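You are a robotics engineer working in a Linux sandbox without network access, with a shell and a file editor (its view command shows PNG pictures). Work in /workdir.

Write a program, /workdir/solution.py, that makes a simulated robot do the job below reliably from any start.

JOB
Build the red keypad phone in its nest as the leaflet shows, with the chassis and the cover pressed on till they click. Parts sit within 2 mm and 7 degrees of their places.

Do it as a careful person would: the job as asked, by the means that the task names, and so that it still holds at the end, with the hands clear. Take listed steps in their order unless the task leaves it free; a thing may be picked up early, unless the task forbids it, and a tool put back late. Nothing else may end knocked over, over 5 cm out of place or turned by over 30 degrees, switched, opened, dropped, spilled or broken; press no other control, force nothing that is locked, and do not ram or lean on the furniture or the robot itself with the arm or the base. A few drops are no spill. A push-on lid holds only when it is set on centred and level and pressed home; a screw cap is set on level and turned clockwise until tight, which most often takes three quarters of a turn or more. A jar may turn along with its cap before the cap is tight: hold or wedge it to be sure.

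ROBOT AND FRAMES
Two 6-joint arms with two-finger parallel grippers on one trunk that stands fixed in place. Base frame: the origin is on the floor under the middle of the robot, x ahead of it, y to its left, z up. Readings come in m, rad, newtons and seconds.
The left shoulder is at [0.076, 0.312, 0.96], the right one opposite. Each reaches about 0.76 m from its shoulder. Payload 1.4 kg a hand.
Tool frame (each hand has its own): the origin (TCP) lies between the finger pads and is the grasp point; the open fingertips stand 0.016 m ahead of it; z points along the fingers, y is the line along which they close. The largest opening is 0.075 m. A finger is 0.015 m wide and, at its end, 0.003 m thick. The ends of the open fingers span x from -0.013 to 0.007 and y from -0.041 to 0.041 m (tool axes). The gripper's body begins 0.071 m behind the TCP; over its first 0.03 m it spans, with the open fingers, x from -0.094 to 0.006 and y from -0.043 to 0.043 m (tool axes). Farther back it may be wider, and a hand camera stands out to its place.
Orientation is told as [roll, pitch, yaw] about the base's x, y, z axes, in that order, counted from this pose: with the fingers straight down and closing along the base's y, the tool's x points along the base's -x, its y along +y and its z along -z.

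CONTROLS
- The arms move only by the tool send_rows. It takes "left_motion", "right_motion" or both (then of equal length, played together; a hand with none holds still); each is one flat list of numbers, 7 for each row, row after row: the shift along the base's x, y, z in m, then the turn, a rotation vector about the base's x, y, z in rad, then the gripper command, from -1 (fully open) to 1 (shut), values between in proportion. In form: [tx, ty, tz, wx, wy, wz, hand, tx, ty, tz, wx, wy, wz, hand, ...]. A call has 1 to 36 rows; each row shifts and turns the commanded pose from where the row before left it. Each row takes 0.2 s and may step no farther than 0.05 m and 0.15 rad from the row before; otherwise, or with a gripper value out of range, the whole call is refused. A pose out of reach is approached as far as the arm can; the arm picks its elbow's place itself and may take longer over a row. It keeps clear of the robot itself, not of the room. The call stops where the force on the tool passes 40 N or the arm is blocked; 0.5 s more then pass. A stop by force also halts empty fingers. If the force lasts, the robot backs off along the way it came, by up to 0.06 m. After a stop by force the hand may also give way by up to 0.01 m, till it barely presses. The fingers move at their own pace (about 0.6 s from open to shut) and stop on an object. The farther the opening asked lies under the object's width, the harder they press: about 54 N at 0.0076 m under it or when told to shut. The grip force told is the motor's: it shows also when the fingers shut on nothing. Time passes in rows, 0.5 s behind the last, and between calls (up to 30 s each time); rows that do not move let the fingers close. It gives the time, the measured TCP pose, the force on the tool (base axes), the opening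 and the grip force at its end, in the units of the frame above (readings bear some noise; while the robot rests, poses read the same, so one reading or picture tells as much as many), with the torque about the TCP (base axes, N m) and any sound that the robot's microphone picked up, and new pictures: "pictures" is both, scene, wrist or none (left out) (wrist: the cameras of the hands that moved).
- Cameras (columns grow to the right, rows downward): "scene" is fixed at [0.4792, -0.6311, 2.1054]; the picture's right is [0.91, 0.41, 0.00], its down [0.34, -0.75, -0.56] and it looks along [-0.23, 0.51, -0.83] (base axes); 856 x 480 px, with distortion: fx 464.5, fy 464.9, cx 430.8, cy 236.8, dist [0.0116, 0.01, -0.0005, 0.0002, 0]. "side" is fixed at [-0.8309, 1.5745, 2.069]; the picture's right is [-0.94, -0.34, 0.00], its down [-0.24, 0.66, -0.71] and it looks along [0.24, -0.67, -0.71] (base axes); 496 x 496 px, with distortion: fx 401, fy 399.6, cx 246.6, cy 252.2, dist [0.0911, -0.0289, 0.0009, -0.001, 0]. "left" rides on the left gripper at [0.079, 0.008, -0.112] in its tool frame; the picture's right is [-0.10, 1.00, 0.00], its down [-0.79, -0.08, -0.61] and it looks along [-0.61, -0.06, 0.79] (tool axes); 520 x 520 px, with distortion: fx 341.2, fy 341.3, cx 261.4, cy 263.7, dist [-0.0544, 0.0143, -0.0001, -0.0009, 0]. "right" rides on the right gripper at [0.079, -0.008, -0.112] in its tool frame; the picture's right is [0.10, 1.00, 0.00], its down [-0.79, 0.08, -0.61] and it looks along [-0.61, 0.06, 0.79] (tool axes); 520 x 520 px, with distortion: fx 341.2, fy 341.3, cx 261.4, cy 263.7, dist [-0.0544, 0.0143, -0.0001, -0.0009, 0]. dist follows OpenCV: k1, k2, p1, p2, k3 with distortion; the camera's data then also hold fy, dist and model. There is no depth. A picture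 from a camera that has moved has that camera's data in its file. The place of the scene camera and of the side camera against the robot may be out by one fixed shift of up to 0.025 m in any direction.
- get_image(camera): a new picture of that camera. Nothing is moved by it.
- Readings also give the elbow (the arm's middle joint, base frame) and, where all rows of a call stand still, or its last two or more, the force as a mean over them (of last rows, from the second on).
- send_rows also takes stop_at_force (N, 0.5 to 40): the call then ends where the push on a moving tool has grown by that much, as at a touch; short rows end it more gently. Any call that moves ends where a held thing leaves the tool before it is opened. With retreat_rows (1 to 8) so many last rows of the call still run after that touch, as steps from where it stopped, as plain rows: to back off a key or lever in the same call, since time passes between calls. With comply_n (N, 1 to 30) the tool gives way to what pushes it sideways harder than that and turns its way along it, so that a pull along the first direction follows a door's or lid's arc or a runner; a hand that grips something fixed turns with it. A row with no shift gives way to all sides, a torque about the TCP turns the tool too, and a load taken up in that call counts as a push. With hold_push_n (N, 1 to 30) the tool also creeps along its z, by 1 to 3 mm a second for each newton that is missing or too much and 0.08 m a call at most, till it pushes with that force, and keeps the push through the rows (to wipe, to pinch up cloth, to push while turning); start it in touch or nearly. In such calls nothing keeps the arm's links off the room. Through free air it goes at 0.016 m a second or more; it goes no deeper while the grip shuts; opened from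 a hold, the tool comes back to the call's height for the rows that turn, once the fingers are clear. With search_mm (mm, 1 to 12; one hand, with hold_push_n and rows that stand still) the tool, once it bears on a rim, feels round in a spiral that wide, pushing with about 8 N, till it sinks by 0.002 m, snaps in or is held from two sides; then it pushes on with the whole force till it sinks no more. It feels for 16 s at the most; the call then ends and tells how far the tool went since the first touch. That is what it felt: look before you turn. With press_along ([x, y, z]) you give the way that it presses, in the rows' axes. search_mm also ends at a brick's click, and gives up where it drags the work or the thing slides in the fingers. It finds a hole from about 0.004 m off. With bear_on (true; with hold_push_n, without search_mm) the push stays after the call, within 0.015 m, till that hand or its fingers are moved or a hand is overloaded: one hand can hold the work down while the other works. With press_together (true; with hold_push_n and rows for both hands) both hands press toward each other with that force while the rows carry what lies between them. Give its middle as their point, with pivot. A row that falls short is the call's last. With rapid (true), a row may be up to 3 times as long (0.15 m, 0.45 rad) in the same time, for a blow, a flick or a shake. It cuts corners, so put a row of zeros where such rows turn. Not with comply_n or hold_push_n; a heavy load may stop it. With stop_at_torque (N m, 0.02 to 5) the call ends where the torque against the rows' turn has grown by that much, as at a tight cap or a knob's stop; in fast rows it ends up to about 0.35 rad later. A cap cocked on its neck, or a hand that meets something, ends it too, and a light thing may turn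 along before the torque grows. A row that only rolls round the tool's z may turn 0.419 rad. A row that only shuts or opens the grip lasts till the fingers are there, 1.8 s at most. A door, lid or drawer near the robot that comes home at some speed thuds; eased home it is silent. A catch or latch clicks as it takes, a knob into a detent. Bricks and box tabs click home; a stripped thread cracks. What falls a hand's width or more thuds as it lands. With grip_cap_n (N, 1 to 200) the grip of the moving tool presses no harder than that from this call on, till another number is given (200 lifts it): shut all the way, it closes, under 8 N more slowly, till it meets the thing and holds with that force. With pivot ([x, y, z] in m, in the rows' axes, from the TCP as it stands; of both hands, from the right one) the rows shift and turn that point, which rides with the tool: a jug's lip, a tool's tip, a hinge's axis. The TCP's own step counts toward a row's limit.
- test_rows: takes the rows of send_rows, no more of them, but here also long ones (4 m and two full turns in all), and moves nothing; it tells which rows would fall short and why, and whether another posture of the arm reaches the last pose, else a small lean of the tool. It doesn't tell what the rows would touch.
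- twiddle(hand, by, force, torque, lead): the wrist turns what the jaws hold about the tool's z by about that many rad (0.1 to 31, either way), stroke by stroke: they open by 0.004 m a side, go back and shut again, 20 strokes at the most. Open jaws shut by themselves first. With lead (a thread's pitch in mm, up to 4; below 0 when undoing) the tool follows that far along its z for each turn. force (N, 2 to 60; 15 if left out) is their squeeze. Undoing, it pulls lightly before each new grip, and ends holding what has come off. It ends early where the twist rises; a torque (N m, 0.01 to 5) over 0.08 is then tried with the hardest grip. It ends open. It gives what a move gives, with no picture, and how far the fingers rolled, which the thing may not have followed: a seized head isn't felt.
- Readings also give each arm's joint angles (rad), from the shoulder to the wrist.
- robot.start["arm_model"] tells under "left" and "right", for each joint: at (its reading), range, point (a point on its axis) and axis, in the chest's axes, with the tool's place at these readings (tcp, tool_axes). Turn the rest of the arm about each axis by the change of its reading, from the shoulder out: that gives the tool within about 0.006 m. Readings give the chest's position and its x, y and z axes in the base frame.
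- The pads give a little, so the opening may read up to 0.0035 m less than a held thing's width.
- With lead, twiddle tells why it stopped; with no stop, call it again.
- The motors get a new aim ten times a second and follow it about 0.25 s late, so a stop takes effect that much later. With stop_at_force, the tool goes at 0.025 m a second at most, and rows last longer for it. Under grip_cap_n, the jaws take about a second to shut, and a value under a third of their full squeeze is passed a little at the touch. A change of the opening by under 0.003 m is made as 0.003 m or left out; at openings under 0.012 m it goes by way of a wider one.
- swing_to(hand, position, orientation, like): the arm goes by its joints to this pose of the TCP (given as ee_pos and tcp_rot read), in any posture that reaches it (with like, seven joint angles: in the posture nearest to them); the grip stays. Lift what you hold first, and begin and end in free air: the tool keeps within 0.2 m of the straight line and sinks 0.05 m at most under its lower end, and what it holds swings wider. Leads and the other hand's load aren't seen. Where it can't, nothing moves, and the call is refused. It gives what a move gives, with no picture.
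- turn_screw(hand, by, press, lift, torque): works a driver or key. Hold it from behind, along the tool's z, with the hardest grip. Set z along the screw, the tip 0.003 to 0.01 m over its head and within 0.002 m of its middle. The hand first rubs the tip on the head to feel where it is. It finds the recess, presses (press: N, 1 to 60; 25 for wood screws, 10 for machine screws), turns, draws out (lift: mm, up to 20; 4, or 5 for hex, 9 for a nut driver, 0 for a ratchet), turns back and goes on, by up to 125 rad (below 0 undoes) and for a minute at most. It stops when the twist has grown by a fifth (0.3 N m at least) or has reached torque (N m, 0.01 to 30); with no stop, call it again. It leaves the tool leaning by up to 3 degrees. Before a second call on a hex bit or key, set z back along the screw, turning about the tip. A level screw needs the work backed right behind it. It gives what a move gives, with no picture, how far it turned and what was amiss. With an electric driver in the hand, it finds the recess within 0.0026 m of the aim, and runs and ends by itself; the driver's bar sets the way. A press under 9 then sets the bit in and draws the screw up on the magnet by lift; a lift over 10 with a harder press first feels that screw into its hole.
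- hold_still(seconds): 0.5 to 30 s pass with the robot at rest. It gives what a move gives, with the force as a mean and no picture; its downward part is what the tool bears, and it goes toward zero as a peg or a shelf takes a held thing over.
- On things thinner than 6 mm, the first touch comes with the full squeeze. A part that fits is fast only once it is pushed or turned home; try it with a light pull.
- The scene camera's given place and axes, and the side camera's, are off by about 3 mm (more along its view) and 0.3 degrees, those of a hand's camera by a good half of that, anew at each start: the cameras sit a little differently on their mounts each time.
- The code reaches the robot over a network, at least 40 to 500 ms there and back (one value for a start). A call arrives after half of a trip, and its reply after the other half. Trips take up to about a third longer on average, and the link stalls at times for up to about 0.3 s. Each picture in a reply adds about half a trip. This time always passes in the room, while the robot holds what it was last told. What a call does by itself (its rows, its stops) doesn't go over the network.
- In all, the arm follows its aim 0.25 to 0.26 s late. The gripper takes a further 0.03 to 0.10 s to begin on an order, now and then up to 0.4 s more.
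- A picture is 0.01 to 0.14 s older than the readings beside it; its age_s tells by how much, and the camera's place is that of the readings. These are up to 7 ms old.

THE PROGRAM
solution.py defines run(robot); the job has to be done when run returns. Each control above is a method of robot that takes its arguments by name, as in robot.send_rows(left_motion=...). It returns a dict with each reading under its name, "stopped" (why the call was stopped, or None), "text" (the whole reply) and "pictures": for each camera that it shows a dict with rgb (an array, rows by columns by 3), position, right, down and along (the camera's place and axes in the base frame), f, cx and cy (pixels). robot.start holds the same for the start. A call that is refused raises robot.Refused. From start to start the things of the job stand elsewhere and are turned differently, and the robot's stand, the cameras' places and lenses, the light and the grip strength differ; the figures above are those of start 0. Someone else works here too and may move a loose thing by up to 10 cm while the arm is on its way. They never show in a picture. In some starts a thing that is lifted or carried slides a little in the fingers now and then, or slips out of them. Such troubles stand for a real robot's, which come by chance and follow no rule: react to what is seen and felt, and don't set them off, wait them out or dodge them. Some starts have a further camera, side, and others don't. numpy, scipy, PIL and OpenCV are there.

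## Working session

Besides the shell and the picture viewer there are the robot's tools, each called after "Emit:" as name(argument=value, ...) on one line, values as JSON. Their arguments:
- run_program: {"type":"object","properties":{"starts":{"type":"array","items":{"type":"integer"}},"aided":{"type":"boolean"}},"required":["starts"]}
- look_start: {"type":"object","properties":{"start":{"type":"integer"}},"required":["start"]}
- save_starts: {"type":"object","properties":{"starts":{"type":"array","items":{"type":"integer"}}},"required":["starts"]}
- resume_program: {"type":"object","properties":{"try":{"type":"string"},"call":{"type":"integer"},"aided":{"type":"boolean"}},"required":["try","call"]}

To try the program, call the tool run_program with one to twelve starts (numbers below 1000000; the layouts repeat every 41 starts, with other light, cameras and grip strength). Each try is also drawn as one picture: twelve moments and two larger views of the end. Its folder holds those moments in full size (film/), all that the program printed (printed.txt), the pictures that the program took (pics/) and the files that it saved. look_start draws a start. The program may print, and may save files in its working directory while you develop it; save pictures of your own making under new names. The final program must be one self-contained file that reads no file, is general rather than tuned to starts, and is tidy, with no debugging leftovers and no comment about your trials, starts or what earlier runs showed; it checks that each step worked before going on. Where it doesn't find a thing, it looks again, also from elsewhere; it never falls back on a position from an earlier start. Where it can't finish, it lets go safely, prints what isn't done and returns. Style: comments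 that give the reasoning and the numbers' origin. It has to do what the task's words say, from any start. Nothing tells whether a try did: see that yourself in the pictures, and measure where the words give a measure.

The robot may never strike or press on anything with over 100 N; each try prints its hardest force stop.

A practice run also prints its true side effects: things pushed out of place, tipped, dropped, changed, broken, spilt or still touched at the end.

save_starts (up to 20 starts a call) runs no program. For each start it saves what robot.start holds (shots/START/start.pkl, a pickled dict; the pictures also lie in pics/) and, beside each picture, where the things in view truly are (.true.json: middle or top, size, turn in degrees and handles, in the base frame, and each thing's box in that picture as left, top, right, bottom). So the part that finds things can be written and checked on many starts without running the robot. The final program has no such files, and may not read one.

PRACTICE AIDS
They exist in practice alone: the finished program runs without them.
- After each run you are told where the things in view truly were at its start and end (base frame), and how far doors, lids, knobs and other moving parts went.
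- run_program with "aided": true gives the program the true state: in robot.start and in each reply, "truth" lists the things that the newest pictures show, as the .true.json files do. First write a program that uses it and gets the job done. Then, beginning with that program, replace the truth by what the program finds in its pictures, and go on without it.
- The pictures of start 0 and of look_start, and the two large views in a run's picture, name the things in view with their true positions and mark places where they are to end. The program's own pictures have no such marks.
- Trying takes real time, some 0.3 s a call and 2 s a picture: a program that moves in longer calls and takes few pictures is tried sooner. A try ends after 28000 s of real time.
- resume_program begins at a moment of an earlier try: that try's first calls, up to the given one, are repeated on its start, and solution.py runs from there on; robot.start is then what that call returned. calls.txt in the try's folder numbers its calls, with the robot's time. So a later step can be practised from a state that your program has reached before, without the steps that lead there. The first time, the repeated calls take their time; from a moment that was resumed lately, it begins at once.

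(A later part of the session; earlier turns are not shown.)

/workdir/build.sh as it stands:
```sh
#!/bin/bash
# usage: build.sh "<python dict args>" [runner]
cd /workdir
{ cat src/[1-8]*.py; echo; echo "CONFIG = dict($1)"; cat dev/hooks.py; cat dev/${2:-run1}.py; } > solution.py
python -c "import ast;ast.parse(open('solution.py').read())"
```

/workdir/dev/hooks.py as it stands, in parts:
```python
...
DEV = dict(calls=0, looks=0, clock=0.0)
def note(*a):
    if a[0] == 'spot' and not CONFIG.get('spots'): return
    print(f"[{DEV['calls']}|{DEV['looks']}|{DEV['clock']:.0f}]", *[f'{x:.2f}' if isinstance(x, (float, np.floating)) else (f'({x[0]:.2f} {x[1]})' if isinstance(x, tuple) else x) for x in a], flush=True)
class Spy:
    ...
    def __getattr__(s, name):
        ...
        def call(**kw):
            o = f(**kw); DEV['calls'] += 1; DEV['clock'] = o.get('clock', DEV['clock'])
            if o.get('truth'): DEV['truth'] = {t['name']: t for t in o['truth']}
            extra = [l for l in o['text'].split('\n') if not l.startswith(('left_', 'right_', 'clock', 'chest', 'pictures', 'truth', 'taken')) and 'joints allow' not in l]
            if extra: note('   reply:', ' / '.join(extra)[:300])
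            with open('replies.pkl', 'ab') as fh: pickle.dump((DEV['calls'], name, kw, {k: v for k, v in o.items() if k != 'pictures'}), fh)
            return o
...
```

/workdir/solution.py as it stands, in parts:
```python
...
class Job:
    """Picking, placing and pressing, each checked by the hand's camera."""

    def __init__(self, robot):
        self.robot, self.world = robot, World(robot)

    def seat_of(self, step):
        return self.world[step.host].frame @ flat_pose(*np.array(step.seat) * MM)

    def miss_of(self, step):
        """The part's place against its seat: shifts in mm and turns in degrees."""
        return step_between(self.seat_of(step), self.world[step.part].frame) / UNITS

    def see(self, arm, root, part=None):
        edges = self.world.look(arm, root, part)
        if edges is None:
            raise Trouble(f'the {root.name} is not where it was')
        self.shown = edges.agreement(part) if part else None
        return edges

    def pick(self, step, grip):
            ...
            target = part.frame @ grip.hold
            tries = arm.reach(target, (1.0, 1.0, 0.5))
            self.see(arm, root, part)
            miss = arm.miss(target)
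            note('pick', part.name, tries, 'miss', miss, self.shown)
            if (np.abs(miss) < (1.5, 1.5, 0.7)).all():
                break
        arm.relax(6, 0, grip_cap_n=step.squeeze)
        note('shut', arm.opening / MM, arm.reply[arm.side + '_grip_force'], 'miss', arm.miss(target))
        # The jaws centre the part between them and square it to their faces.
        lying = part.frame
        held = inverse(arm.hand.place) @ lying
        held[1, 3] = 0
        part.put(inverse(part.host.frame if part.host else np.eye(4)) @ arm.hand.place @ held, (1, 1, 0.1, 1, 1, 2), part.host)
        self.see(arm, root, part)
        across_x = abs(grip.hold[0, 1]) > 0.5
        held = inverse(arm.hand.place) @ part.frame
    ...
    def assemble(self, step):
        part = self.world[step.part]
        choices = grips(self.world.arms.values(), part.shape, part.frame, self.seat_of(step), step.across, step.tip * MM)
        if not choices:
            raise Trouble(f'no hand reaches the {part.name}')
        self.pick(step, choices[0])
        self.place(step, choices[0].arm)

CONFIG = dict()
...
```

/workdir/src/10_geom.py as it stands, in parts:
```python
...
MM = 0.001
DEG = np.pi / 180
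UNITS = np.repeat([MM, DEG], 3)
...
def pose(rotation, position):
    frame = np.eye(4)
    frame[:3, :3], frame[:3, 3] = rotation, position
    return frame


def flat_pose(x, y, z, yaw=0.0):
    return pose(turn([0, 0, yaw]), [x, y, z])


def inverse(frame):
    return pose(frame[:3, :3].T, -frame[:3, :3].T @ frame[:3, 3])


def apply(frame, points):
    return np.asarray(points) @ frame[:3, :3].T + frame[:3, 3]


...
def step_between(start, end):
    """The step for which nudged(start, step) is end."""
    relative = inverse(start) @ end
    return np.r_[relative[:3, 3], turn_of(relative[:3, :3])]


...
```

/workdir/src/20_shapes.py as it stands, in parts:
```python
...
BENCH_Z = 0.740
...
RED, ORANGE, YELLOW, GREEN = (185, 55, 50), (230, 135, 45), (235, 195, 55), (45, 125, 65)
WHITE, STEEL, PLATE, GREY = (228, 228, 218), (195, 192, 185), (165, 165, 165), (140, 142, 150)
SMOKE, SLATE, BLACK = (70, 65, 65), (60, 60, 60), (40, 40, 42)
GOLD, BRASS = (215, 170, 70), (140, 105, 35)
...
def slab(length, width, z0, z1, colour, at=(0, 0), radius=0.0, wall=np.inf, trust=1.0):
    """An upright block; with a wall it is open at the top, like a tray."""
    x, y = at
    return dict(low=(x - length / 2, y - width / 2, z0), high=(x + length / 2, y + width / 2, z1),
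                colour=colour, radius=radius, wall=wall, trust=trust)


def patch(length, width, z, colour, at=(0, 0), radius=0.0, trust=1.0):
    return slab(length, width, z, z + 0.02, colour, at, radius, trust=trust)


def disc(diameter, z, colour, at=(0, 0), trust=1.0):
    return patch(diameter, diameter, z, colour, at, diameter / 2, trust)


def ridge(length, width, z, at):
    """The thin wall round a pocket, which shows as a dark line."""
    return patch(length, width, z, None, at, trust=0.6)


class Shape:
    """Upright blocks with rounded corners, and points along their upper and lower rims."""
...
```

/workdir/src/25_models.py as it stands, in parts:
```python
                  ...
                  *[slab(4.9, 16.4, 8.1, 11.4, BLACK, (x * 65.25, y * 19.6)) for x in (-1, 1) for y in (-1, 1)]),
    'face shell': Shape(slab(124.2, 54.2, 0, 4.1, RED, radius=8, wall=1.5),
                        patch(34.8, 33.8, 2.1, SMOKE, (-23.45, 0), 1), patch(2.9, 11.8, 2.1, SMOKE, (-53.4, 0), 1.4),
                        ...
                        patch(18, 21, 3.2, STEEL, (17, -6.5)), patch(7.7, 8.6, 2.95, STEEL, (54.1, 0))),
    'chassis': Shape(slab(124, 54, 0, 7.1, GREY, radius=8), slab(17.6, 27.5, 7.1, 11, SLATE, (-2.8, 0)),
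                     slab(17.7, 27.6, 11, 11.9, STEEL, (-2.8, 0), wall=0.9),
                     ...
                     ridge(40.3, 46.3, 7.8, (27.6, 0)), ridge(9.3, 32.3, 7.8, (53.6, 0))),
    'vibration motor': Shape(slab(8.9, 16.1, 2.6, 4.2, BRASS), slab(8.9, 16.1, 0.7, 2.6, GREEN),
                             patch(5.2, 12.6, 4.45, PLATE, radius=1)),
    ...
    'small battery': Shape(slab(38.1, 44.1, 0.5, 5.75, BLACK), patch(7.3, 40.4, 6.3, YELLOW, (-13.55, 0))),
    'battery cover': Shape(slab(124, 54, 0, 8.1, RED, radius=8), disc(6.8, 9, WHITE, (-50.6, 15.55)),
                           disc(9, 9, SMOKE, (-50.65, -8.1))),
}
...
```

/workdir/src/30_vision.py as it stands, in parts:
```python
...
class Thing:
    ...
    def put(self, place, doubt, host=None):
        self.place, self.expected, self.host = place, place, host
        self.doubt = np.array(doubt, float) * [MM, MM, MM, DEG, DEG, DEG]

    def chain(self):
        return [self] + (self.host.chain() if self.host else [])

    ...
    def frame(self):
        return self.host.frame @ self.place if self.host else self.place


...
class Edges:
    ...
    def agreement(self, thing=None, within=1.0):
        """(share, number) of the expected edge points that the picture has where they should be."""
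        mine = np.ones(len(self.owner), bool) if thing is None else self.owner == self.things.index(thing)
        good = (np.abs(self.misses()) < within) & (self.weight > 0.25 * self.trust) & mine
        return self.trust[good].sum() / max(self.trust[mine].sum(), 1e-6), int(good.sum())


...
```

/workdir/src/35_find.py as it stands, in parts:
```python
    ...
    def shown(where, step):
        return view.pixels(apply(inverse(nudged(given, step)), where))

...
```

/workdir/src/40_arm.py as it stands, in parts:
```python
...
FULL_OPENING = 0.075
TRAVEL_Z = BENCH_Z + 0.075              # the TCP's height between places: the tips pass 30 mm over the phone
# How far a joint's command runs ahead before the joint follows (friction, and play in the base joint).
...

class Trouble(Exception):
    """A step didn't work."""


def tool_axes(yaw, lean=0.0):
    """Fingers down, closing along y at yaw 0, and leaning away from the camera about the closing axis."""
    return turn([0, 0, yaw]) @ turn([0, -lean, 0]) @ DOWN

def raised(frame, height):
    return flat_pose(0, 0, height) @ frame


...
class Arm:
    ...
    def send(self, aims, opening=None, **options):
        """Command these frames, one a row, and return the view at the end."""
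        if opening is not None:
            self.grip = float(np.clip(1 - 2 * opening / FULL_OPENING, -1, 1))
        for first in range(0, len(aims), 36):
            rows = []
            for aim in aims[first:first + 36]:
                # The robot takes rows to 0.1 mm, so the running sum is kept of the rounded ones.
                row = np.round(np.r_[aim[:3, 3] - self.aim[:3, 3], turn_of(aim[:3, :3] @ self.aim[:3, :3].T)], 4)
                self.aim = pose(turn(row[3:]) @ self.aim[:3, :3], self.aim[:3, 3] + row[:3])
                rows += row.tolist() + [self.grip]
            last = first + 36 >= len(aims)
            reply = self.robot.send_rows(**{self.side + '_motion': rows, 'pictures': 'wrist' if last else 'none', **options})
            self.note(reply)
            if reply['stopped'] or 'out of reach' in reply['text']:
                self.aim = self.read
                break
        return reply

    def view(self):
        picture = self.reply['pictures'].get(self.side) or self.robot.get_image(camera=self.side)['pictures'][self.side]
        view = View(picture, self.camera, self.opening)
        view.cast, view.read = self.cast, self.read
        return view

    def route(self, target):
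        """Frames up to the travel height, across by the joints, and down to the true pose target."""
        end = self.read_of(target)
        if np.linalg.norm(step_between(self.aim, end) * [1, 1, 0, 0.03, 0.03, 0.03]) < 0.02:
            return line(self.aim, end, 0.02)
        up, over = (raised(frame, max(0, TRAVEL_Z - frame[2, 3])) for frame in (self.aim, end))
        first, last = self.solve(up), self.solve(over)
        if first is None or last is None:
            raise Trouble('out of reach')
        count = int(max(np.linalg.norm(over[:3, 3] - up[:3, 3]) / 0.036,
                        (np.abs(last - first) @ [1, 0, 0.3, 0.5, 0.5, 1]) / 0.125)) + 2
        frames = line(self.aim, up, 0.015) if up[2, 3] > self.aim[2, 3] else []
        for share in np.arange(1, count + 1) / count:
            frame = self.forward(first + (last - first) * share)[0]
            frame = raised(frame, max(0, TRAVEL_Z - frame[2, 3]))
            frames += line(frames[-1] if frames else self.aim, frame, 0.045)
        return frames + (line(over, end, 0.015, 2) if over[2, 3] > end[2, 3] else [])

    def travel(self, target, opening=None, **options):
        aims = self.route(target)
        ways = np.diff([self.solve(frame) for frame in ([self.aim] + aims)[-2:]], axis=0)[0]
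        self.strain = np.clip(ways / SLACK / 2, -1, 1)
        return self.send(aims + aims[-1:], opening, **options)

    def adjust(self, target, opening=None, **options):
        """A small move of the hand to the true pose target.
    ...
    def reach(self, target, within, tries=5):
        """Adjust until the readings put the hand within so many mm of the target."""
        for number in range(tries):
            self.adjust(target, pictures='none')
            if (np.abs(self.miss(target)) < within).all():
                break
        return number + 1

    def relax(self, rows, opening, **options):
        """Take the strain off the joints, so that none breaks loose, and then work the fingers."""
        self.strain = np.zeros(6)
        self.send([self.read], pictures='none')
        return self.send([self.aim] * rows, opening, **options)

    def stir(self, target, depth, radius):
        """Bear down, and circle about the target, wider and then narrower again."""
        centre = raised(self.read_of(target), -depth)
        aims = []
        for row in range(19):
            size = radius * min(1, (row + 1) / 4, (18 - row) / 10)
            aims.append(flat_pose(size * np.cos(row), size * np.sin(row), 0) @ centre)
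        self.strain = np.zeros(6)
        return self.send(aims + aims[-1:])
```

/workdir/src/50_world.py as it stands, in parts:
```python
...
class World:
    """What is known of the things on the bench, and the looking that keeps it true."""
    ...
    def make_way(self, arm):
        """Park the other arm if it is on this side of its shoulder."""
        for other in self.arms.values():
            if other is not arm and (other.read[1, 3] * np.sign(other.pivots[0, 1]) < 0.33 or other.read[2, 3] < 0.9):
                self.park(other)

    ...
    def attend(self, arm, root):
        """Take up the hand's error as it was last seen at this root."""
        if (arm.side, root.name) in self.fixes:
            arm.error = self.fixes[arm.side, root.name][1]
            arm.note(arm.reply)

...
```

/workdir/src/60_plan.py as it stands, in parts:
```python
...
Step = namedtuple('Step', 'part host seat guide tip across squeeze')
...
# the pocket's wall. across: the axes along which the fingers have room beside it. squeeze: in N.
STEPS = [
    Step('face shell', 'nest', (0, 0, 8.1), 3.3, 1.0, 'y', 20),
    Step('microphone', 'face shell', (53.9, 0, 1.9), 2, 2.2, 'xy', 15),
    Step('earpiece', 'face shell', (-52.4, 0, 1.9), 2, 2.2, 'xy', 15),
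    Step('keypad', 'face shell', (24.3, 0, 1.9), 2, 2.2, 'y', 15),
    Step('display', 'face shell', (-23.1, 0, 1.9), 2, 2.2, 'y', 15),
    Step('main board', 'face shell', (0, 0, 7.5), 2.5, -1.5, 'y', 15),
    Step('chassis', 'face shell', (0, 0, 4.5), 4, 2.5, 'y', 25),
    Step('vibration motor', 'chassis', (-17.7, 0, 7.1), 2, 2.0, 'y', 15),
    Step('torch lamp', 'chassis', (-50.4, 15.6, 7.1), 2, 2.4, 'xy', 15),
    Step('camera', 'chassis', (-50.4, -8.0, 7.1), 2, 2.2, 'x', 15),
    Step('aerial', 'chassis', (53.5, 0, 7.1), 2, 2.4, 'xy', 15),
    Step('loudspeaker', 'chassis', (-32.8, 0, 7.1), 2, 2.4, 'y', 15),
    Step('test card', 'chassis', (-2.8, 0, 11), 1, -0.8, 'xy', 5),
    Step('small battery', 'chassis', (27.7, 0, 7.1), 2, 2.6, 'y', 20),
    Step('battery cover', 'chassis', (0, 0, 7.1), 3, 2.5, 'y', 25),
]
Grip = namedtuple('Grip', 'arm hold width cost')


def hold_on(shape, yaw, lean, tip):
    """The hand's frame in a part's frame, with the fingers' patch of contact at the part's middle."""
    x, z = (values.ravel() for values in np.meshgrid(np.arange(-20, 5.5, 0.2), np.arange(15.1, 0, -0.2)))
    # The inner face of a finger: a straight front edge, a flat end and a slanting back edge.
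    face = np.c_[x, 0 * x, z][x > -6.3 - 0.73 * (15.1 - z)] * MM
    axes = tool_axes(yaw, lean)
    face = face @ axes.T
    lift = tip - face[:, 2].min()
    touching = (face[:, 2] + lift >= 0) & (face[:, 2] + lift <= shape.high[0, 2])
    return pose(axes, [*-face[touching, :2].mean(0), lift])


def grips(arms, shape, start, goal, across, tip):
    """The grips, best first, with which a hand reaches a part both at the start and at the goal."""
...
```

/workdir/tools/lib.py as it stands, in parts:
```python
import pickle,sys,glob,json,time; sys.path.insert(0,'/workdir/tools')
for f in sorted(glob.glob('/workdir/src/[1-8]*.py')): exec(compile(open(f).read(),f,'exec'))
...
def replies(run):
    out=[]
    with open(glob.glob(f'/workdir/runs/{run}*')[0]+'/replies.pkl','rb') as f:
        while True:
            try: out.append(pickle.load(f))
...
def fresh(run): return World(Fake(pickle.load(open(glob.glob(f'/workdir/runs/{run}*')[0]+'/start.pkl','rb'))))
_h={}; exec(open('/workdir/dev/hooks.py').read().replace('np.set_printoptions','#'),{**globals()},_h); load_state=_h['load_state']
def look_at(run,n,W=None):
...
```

View /workdir/view/p.png

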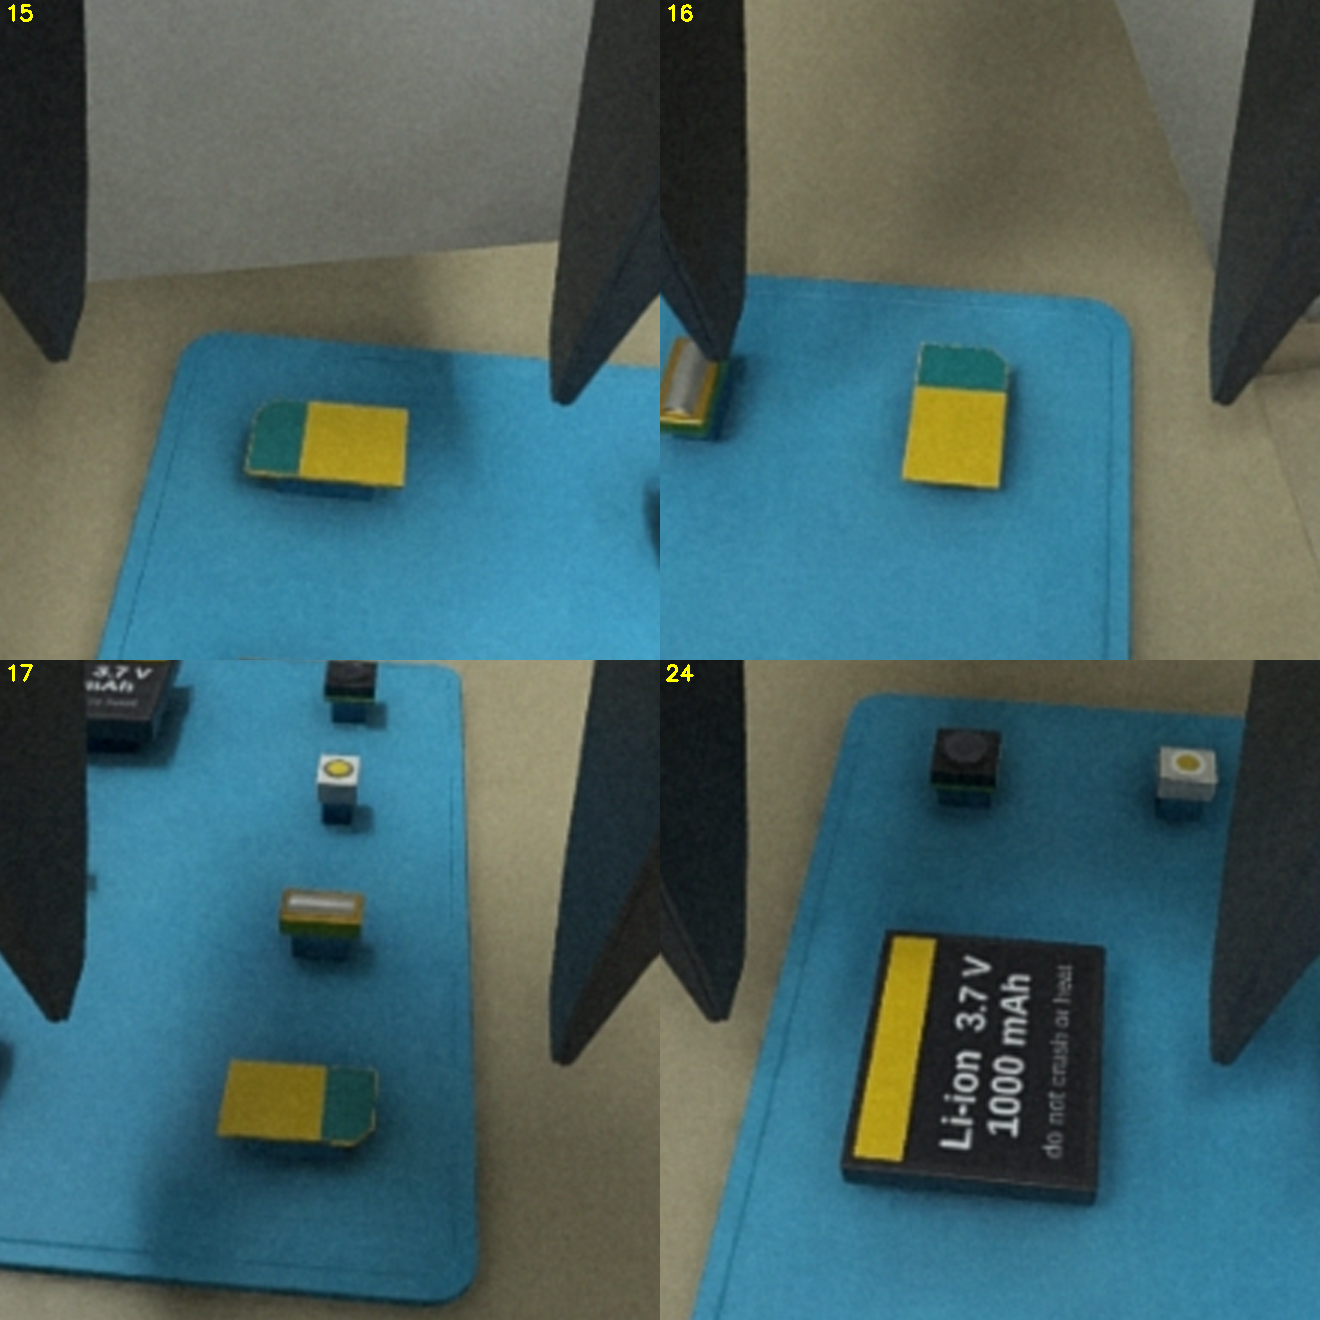

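```bash
cd /workdir && python - <<'E'
import re
p='src/25_models.py'; s=open(p).read()
a=s.index("    'nest':"); b=s.index("    'face shell'")
s=s[:a]+"""    'nest': Shape(slab(163.1, 91.5, 0, 7.85, PLATE, trust=0), patch(163.1, 91.5, 7.9, PLATE, trust=0.5),
                  patch(9.05, 51.9, 9.1, YELLOW, (-75.45, 0)),
                  *[slab(24.85, 4.75, 8.1, 11.5, BLACK, (x * 54.83, y * 30)) for x in (-1, 1) for y in (-1, 1)],
                  *[slab(4.45, 16.45, 8.1, 11.5, BLACK, (x * 65, y * 19.7)) for x in (-1, 1) for y in (-1, 1)]),
"""+s[b:]
a=s.index("    'chassis':"); b=s.index("    'vibration motor': Shape")
s=s[:a]+"""    'chassis': Shape(slab(124, 54, 0, 7.1, GREY, radius=8), slab(17.4, 27.6, 7.1, 11, SLATE, (-2.7, 0)),
                     slab(17.5, 27.7, 11, 11.9, STEEL, (-2.7, 0), wall=0.9),
                     *[patch(1.7, 2.7, 11.5, GOLD, (x, y)) for x in (-5.3, -2.7, -0.1) for y in (-4, 4)],
                     *[patch(3.3, 2.1, 7.45, GOLD, (10.7, y)) for y in (-4, 0, 4)],
                     ridge(13.45, 11, 7.65, (-50.8, 15.6)), ridge(15.4, 14.8, 7.65, (-50.8, -8.2)),
                     ridge(17.3, 26, 7.65, (-33.1, 0)), ridge(12, 17.9, 7.65, (-18.3, 0)),
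                     ridge(40.3, 46.1, 7.65, (28, 0)), ridge(10.4, 32, 7.65, (53.4, 0))),
"""+s[b:]
s=s.replace("disc(6.8, 9, WHITE, (-50.6, 15.55)),\n                           disc(9, 9, SMOKE, (-50.65, -8.1))","disc(6.8, 9.1, WHITE, (-50.6, 15.55)),\n                           disc(9.2, 9.5, SMOKE, (-50.8, -8.2))")
open(p,'w').write(s)

p='src/40_arm.py'; s=open(p).read()
s=s.replace('''class Trouble(Exception):
    """A step didn't work."""
''','''class Trouble(Exception):
    """A step didn't work."""


class Lost(Trouble):
    """A part is not where it was, or has left the fingers."""
''')
s=s.replace("""            if reply['stopped'] or 'out of reach' in reply['text']:
                self.aim = self.read
                break
""","""            if reply['stopped'] or 'out of reach' in reply['text'] or 'hold_push_n' in options:
                self.aim, self.strain = self.read, np.zeros(6)
                if 'left the tool' in (reply['stopped'] or ''):
                    raise Lost('it slipped out of the fingers')
                break
""")
s=s[:s.index("    def stir(")].rstrip()+'\n'
s=s.replace("TRAVEL_Z = BENCH_Z + 0.075              # the TCP's height between places: the tips pass 30 mm over the phone","TRAVEL_Z = BENCH_Z + 0.065              # the TCP's height between places: the tips pass 20 mm over the phone")
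s=s.replace("""        up, over = (raised(frame, max(0, TRAVEL_Z - frame[2, 3])) for frame in (self.aim, end))""","""        level = TRAVEL_Z - self.error[2]
        up, over = (raised(frame, max(0, level - frame[2, 3])) for frame in (self.aim, end))""")
s=s.replace("frame = raised(frame, max(0, TRAVEL_Z - frame[2, 3]))","frame = raised(frame, max(0, level - frame[2, 3]))")
open(p,'w').write(s)

p='src/60_plan.py'; s=open(p).read()
a=s.index("STEPS = ["); b=s.index("Grip = ")
s=s[:a]+"""STEPS = [
    Step('face shell', 'nest', (0, 0, 7.6), 3.4, 1.0, 'y', 20),
    Step('microphone', 'face shell', (53.7, 0, 2.0), 2, 2.1, 'xy', 15),
    Step('earpiece', 'face shell', (-52.9, 0, 2.0), 2, 2.1, 'xy', 15),
    Step('keypad', 'face shell', (23.9, 0, 2.4), 2, 2.1, 'y', 15),
    Step('display', 'face shell', (-23.7, 0, 2.8), 2, 2.1, 'y', 15),
    Step('main board', 'face shell', (0, 0, 7.0), 3, -1.5, 'y', 15),
    Step('chassis', 'face shell', (0, 0, 4.5), 4, 2.0, 'y', 25),
    Step('vibration motor', 'chassis', (-17.9, 0, 7.1), 2, 1.8, 'y', 15),
    Step('torch lamp', 'chassis', (-50.8, 15.6, 7.1), 2, 2.2, 'xy', 15),
    Step('camera', 'chassis', (-50.8, -8.2, 7.1), 2, 2.1, 'x', 15),
    Step('aerial', 'chassis', (53.7, 0, 7.1), 2, 2.2, 'xy', 15),
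    Step('loudspeaker', 'chassis', (-33.1, 0, 7.1), 2, 2.2, 'y', 15),
    Step('test card', 'chassis', (-2.7, 0, 11), 2, -0.8, 'xy', 5),
    Step('small battery', 'chassis', (28, 0, 7.1), 2, 2.4, 'y', 20),
    Step('battery cover', 'chassis', (0, 0, 7.1), 3, 2.0, 'y', 25),
]
CLICKING = ('chassis', 'battery cover')
"""+s[b:]
s=s.replace("np.arange(15.1, 0, -0.2)","np.arange(FINGER_END, 0, -0.2)").replace("(15.1 - z)","(FINGER_END - z)").replace("np.arange(-20, 5.5, 0.2)","np.arange(-20, 6.1, 0.2)")
s=s.replace("Grip = namedtuple","FINGER_END = 16.3                       # mm ahead of the TCP, where the fingertips touch\nGrip = namedtuple")
open(p,'w').write(s)
E
cat > src/70_job.py <<'E'


class Job:
    """Picking, placing and pressing, each checked by the hand's camera."""

    def __init__(self, robot):
        self.robot, self.world = robot, World(robot)

    def seat_of(self, step):
        return self.world[step.host].frame @ flat_pose(*np.array(step.seat) * MM)

    def miss_of(self, step):
        """The part's place against its seat: shifts in mm and turns in degrees."""
        return step_between(self.seat_of(step), self.world[step.part].frame) / UNITS

    def see(self, arm, root, part=None):
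        edges = self.world.look(arm, root, part)
        if edges is None:
            raise Trouble(f'the {root.name} is not where it was')
        self.shown = edges.agreement(part) if part else None
        return edges

    def pick(self, step, grip):
        world, arm, part = self.world, grip.arm, self.world[step.part]
        root = part.chain()[-1]
        world.make_way(arm)
        world.attend(arm, root)
        opening = min(grip.width + 0.012, FULL_OPENING)
        arm.travel(raised(part.frame @ grip.hold, 0.025), opening)
        self.see(arm, root, part)
        if self.shown[0] < 0.4:
            raise Lost('it is not where it was')
        arm.adjust(raised(part.frame @ grip.hold, part.shape.high[0, 2] + 0.002))
        self.see(arm, root, part)
        for _ in range(4):
            for _ in range(3):
                target = part.frame @ grip.hold
                tries = arm.reach(target, (1.0, 1.0, 0.4))
                self.see(arm, root, part)
                miss = arm.miss(part.frame @ grip.hold)
                note('pick', part.name, tries, 'miss', miss, self.shown)
                if (np.abs(miss) < (1.5, 1.8, 0.6)).all():
                    break
            arm.relax(6, 0, grip_cap_n=step.squeeze)
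            # The jaws centre the part between them and square it to their faces.
            held = inverse(arm.hand.place) @ part.frame
            held[1, 3] = 0
            part.put(inverse(part.host.frame if part.host else np.eye(4)) @ arm.hand.place @ held, (1, 1, 0.1, 1, 1, 2), part.host)
            self.see(arm, root, part)
            held = inverse(arm.hand.place) @ part.frame
            off = step_between(inverse(grip.hold), held) / UNITS
            note('in hand', off, self.shown, 'opening', (arm.opening - grip.width) / MM, arm.reply[arm.side + '_grip_force'])
            if abs(off[2]) < 0.9 and abs(arm.opening - grip.width) < 2 * MM:
                break
            arm.relax(3, opening)
        across_x = abs(grip.hold[0, 1]) > 0.5
        held[1, 3] = 0
        part.put(held, (0.2, 1, 0.2, 3, 2, 2) if across_x else (1, 0.2, 0.2, 2, 3, 2), arm.hand)

    def place(self, step, arm):
        world, part, nest = self.world, self.world[step.part], self.world['nest']

        def goal(height):
            return raised(self.seat_of(step), height * MM) @ inverse(part.place)

        def look(word):
            self.see(arm, nest, part)
            note(f'{word:5s}', 'miss', self.miss_of(step), 'slid', step_between(part.expected, part.place) / UNITS,
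                 'F', np.array(arm.reply[arm.side + '_force']), 'lag', (arm.aim - arm.read)[:3, 3] / MM, self.shown)
            return self.miss_of(step)

        def is_in(miss):
            return miss[2] < step.guide / 2 and np.abs(miss[:2]).max() < 1.3

        world.attend(arm, nest)
        arm.travel(goal(18))
        look('over')
        for _ in range(CONFIG.get('pecks', 5)):
            for _ in range(3):
                arm.reach(goal(step.guide + 1.5), (0.6, 0.6, 1.0), 4)
                miss = look('hover')
                if np.abs(miss[:2]).max() < 1.0:
                    break
            for number in range(3):
                arm.adjust(goal(-1 if number == 0 else miss[2] - 1.5))
                miss = look('slide' if number else 'down')
                if is_in(miss) or np.abs(miss[:2]).max() > 2.5:
                    break
            if is_in(miss):
                break
        arm.relax(3, arm.opening + 0.006)
        host = world[step.host]
        part.put(inverse(host.frame) @ raised(part.frame, -max(0, miss[2]) * MM / 2), (1, 1, 0.5, 2, 2, 2), host)
        arm.adjust(raised(arm.hand.place, 0.012))
        look('left')
        part.put(part.place, (0.2, 0.2, 0.1, 0.3, 0.3, 0.3), host)

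    def press(self, step, arm):
        """Press the middle of a part with the shut fingertips till it clicks."""
        world, part, nest = self.world, self.world[step.part], self.world['nest']
        top = apply(part.frame, [-2.7 * MM, 0, 0]) + [0, 0, part.shape.size[2]]
        axes = arm.hand.place[:3, :3]
        tips = apply(pose(axes, np.zeros(3)), np.array([[6, 0, FINGER_END], [-6.3, 0, FINGER_END]]) * MM)
        low = tips[tips[:, 2] < tips[:, 2].min() + 0.7 * MM].mean(0)
        touch = pose(axes, top - low)
        arm.adjust(raised(touch, 0.015), pictures='none')
        arm.relax(6, 0, grip_cap_n=20, pictures='none')
        arm.reach(raised(touch, 0.002), (1, 1, 1))
        self.see(arm, nest, part)
        arm.adjust(raised(touch, -0.003))
        self.see(arm, nest, part)
        note('touch', arm.miss(touch), self.miss_of(step))
        for force in CONFIG.get('forces', (10, 20, 30)):
            part.put(part.place, (0.5, 0.5, 1, 1, 1, 1), part.host)
            reply = arm.send([arm.aim] * 25, hold_push_n=force, press_along=[0, 0, -1])
            self.see(arm, nest, part)
            note('press', force, arm.miss(touch), self.miss_of(step), 'F', np.array(reply[arm.side + '_force']), self.shown)
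        arm.adjust(raised(touch, 0.015), FULL_OPENING)
        self.see(arm, nest, part)
        note('pressed', self.miss_of(step), self.shown)
        part.put(part.place, (0.2, 0.2, 0.1, 0.3, 0.3, 0.3), part.host)

    def assemble(self, step):
        part = self.world[step.part]
        choices = grips(self.world.arms.values(), part.shape, part.frame, self.seat_of(step), step.across, step.tip * MM)
        if not choices:
            raise Trouble(f'no hand reaches the {part.name}')
        grip = choices[0]
        note('grip', grip.arm.side, 'xy'[int(abs(grip.hold[0, 1]) < 0.5)], -np.arcsin(grip.hold[2, 0]) / DEG)
        self.pick(step, grip)
        self.place(step, grip.arm)
        if step.part in CLICKING:
            self.press(step, grip.arm)
E
python - <<'E'
p='/workdir/dev/hooks.py'; s=open(p).read()
s=s.replace("""    print(f"[{DEV['calls']}|{DEV['looks']}|{DEV['clock']:.0f}]", *[f'{x:.2f}' if isinstance(x, (float, np.floating)) else (f'({x[0]:.2f} {x[1]})' if isinstance(x, tuple) else x) for x in a], flush=True)""",
"""    with open('log.txt', 'a') as fh:
        print(f"[{DEV['calls']}|{DEV['looks']}|{DEV['clock']:.0f}]", *[f'{x:.2f}' if isinstance(x, (float, np.floating)) else (f'({x[0]:.2f} {x[1]})' if isinstance(x, tuple) else x) for x in a], file=fh)""")
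s=s.replace("DEV['clock'] = o.get('clock', DEV['clock'])","DEV['clock'] = o.get('clock') or DEV['clock']")
s=s.replace("'truth', 'taken'))","'truth', 'taken')) and l.strip() != 'taken'")
open(p,'w').write(s)
E
python - <<'E'
import sys; sys.path.insert(0,'/workdir/tools')
from lib import *
R=replies('015'); print([(o['text'],o.get('clock')) for n,name,_,o in R if name=='get_image'][0])
E
```

```text
('taken', None)
```

```bash
cd /workdir && ./build.sh ""
```

```text
(no output)
```

Emit:
run_program(starts=[45,7], aided=true)

```text
start 45: the program ran to its end; ended at 498 s after 254 calls; force stops 1, the hardest at 40 N; side effects: kp frame is still touched; kp motor is still touched; picture: runs/017_start45/film.png
truly, at the start (base frame, m): face shell middle [0.263, 0.246, 0.755], turned -92.0 degrees; earpiece middle [0.494, 0.28, 0.752], turned -92.0 degrees; display middle [0.428, 0.283, 0.752], turned -92.0 degrees; keypad middle [0.425, 0.199, 0.752], turned -92.0 degrees; microphone middle [0.491, 0.196, 0.752], turned -92.0 degrees; main board middle [0.349, 0.243, 0.751], turned -92.0 degrees; camera middle [0.441, -0.149, 0.753], turned -88.0 degrees; torch lamp middle [0.443, -0.193, 0.753], turned -88.0 degrees; loudspeaker middle [0.378, -0.276, 0.753], turned -88.0 degrees; vibration motor middle [0.445, -0.237, 0.753], turned -88.0 degrees; small battery middle [0.373, -0.162, 0.753], turned -88.0 degrees; aerial middle [0.376, -0.224, 0.753], turned -88.0 degrees; test card middle [0.446, -0.281, 0.75], turned -88.0 degrees; chassis middle [0.239, 0.016, 0.746], turned 28.0 degrees; battery cover middle [0.516, 0.047, 0.744], turned -91.0 degrees; blue parts mat middle [0.324, -0.22, 0.745], turned -88.0 degrees
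truly, at the end (base frame, m): face shell middle [0.271, 0.402, 0.921], turned 0.0 degrees; display middle [0.248, 0.402, 0.919], turned 0.0 degrees; keypad middle [0.295, 0.402, 0.922], turned 1.0 degrees; main board middle [0.271, 0.402, 0.924], turned 0.0 degrees; vibration motor middle [0.384, 0.029, 0.767], turned -91.0 degrees; small battery middle [0.373, -0.162, 0.753], turned -88.0 degrees; chassis middle [0.271, 0.402, 0.926], turned 0.0 degrees; battery cover middle [0.516, 0.047, 0.744], turned -91.0 degrees; thumb nut middle [0.269, 0.444, 0.747], turned -90.0 degrees; stop sleeve middle [0.339, 0.454, 0.752], turned -90.0 degrees; blue parts mat middle [0.371, 0.242, 0.745], turned -92.0 degrees; thumb nut middle [0.269, 0.502, 0.747], turned -90.0 degrees; stop sleeve middle [0.339, 0.506, 0.752], turned -90.0 degrees; thumb nut middle [0.269, 0.56, 0.747], turned -90.0 degrees; blue parts mat middle [0.324, -0.22, 0.745], turned -88.0 degrees; stop sleeve middle [0.339, 0.558, 0.752], turned -90.0 degrees
Traceback (most recent call last):
  File "solution.py", line 1251, in run
    job.assemble(STEPS[i])
    ~~~~~~~~~~~~^^^^^^^^^^
  File "solution.py", line 1184, in assemble
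    self.place(step, grip.arm)
    ~~~~~~~~~~^^^^^^^^^^^^^^^^
  File "solution.py", line 1134, in place
    miss = look('hover')
  File "solution.py", line 1120, in look
    self.see(arm, nest, part)
    ~~~~~~~~^^^^^^^^^^^^^^^^^
  File "solution.py", line 1072, in see
    raise Trouble(f'the {root.name} is not where it was')
<run_path>.Trouble: the nest is not where it was

start 7: the program ran to its end; ended at 1477 s after 731 calls; force stops 0; side effects: kp frame is still touched; kp motor is still touched; picture: runs/017_start7/film.png
truly, at the start (base frame, m): face shell middle [0.28, 0.222, 0.755], turned -78.0 degrees; earpiece middle [0.496, 0.313, 0.752], turned -78.0 degrees; display middle [0.431, 0.299, 0.752], turned -78.0 degrees; keypad middle [0.449, 0.217, 0.752], turned -78.0 degrees; main board middle [0.364, 0.241, 0.751], turned -78.0 degrees; camera middle [0.606, -0.177, 0.753], turned -98.0 degrees; torch lamp middle [0.6, -0.221, 0.753], turned -98.0 degrees; loudspeaker middle [0.521, -0.291, 0.753], turned -98.0 degrees; vibration motor middle [0.594, -0.264, 0.753], turned -98.0 degrees; small battery middle [0.537, -0.178, 0.753], turned -98.0 degrees; aerial middle [0.528, -0.239, 0.753], turned -98.0 degrees; test card middle [0.587, -0.308, 0.75], turned -98.0 degrees; chassis middle [0.296, -0.01, 0.746], turned -63.0 degrees; battery cover middle [0.403, -0.215, 0.747], turned -115.0 degrees; blue parts mat middle [0.385, 0.246, 0.745], turned -78.0 degrees; thumb nut middle [0.319, 0.444, 0.747], turned -90.0 degrees
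truly, at the end (base frame, m): face shell middle [0.441, 0.006, 0.774], turned -84.0 degrees; main board middle [0.445, 0.007, 0.775], turned -84.0 degrees; small battery middle [0.537, -0.178, 0.753], turned -98.0 degrees; aerial middle [0.456, -0.046, 0.778], turned -84.0 degrees; test card middle [0.588, -0.309, 0.75], turned -96.0 degrees; chassis middle [0.446, 0.007, 0.776], turned -84.0 degrees; battery cover middle [0.403, -0.215, 0.747], turned -115.0 degrees; thumb nut middle [0.319, 0.444, 0.747], turned -90.0 degrees; thumb nut middle [0.319, 0.502, 0.747], turned -90.0 degrees; stop sleeve middle [0.389, 0.454, 0.752], turned -90.0 degrees; stop sleeve middle [0.389, 0.506, 0.752], turned -90.0 degrees; thumb nut middle [0.319, 0.56, 0.747], turned -90.0 degrees; blue parts mat middle [0.385, 0.246, 0.745], turned -78.0 degrees; stop sleeve middle [0.389, 0.558, 0.752], turned -90.0 degrees; blue parts mat middle [0.478, -0.226, 0.745], turned -98.0 degrees; thumb nut middle [0.319, 0.618, 0.747], turned -90.0 degrees
Traceback (most recent call last):
  File "solution.py", line 1251, in run
    job.assemble(STEPS[i])
    ~~~~~~~~~~~~^^^^^^^^^^
  File "solution.py", line 1184, in assemble
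    self.place(step, grip.arm)
    ~~~~~~~~~~^^^^^^^^^^^^^^^^
  File "solution.py", line 1134, in place
    miss = look('hover')
  File "solution.py", line 1120, in look
    self.see(arm, nest, part)
    ~~~~~~~~^^^^^^^^^^^^^^^^^
  File "solution.py", line 1072, in see
    raise Trouble(f'the {root.name} is not where it was')
<run_path>.Trouble: the nest is not where it was
```

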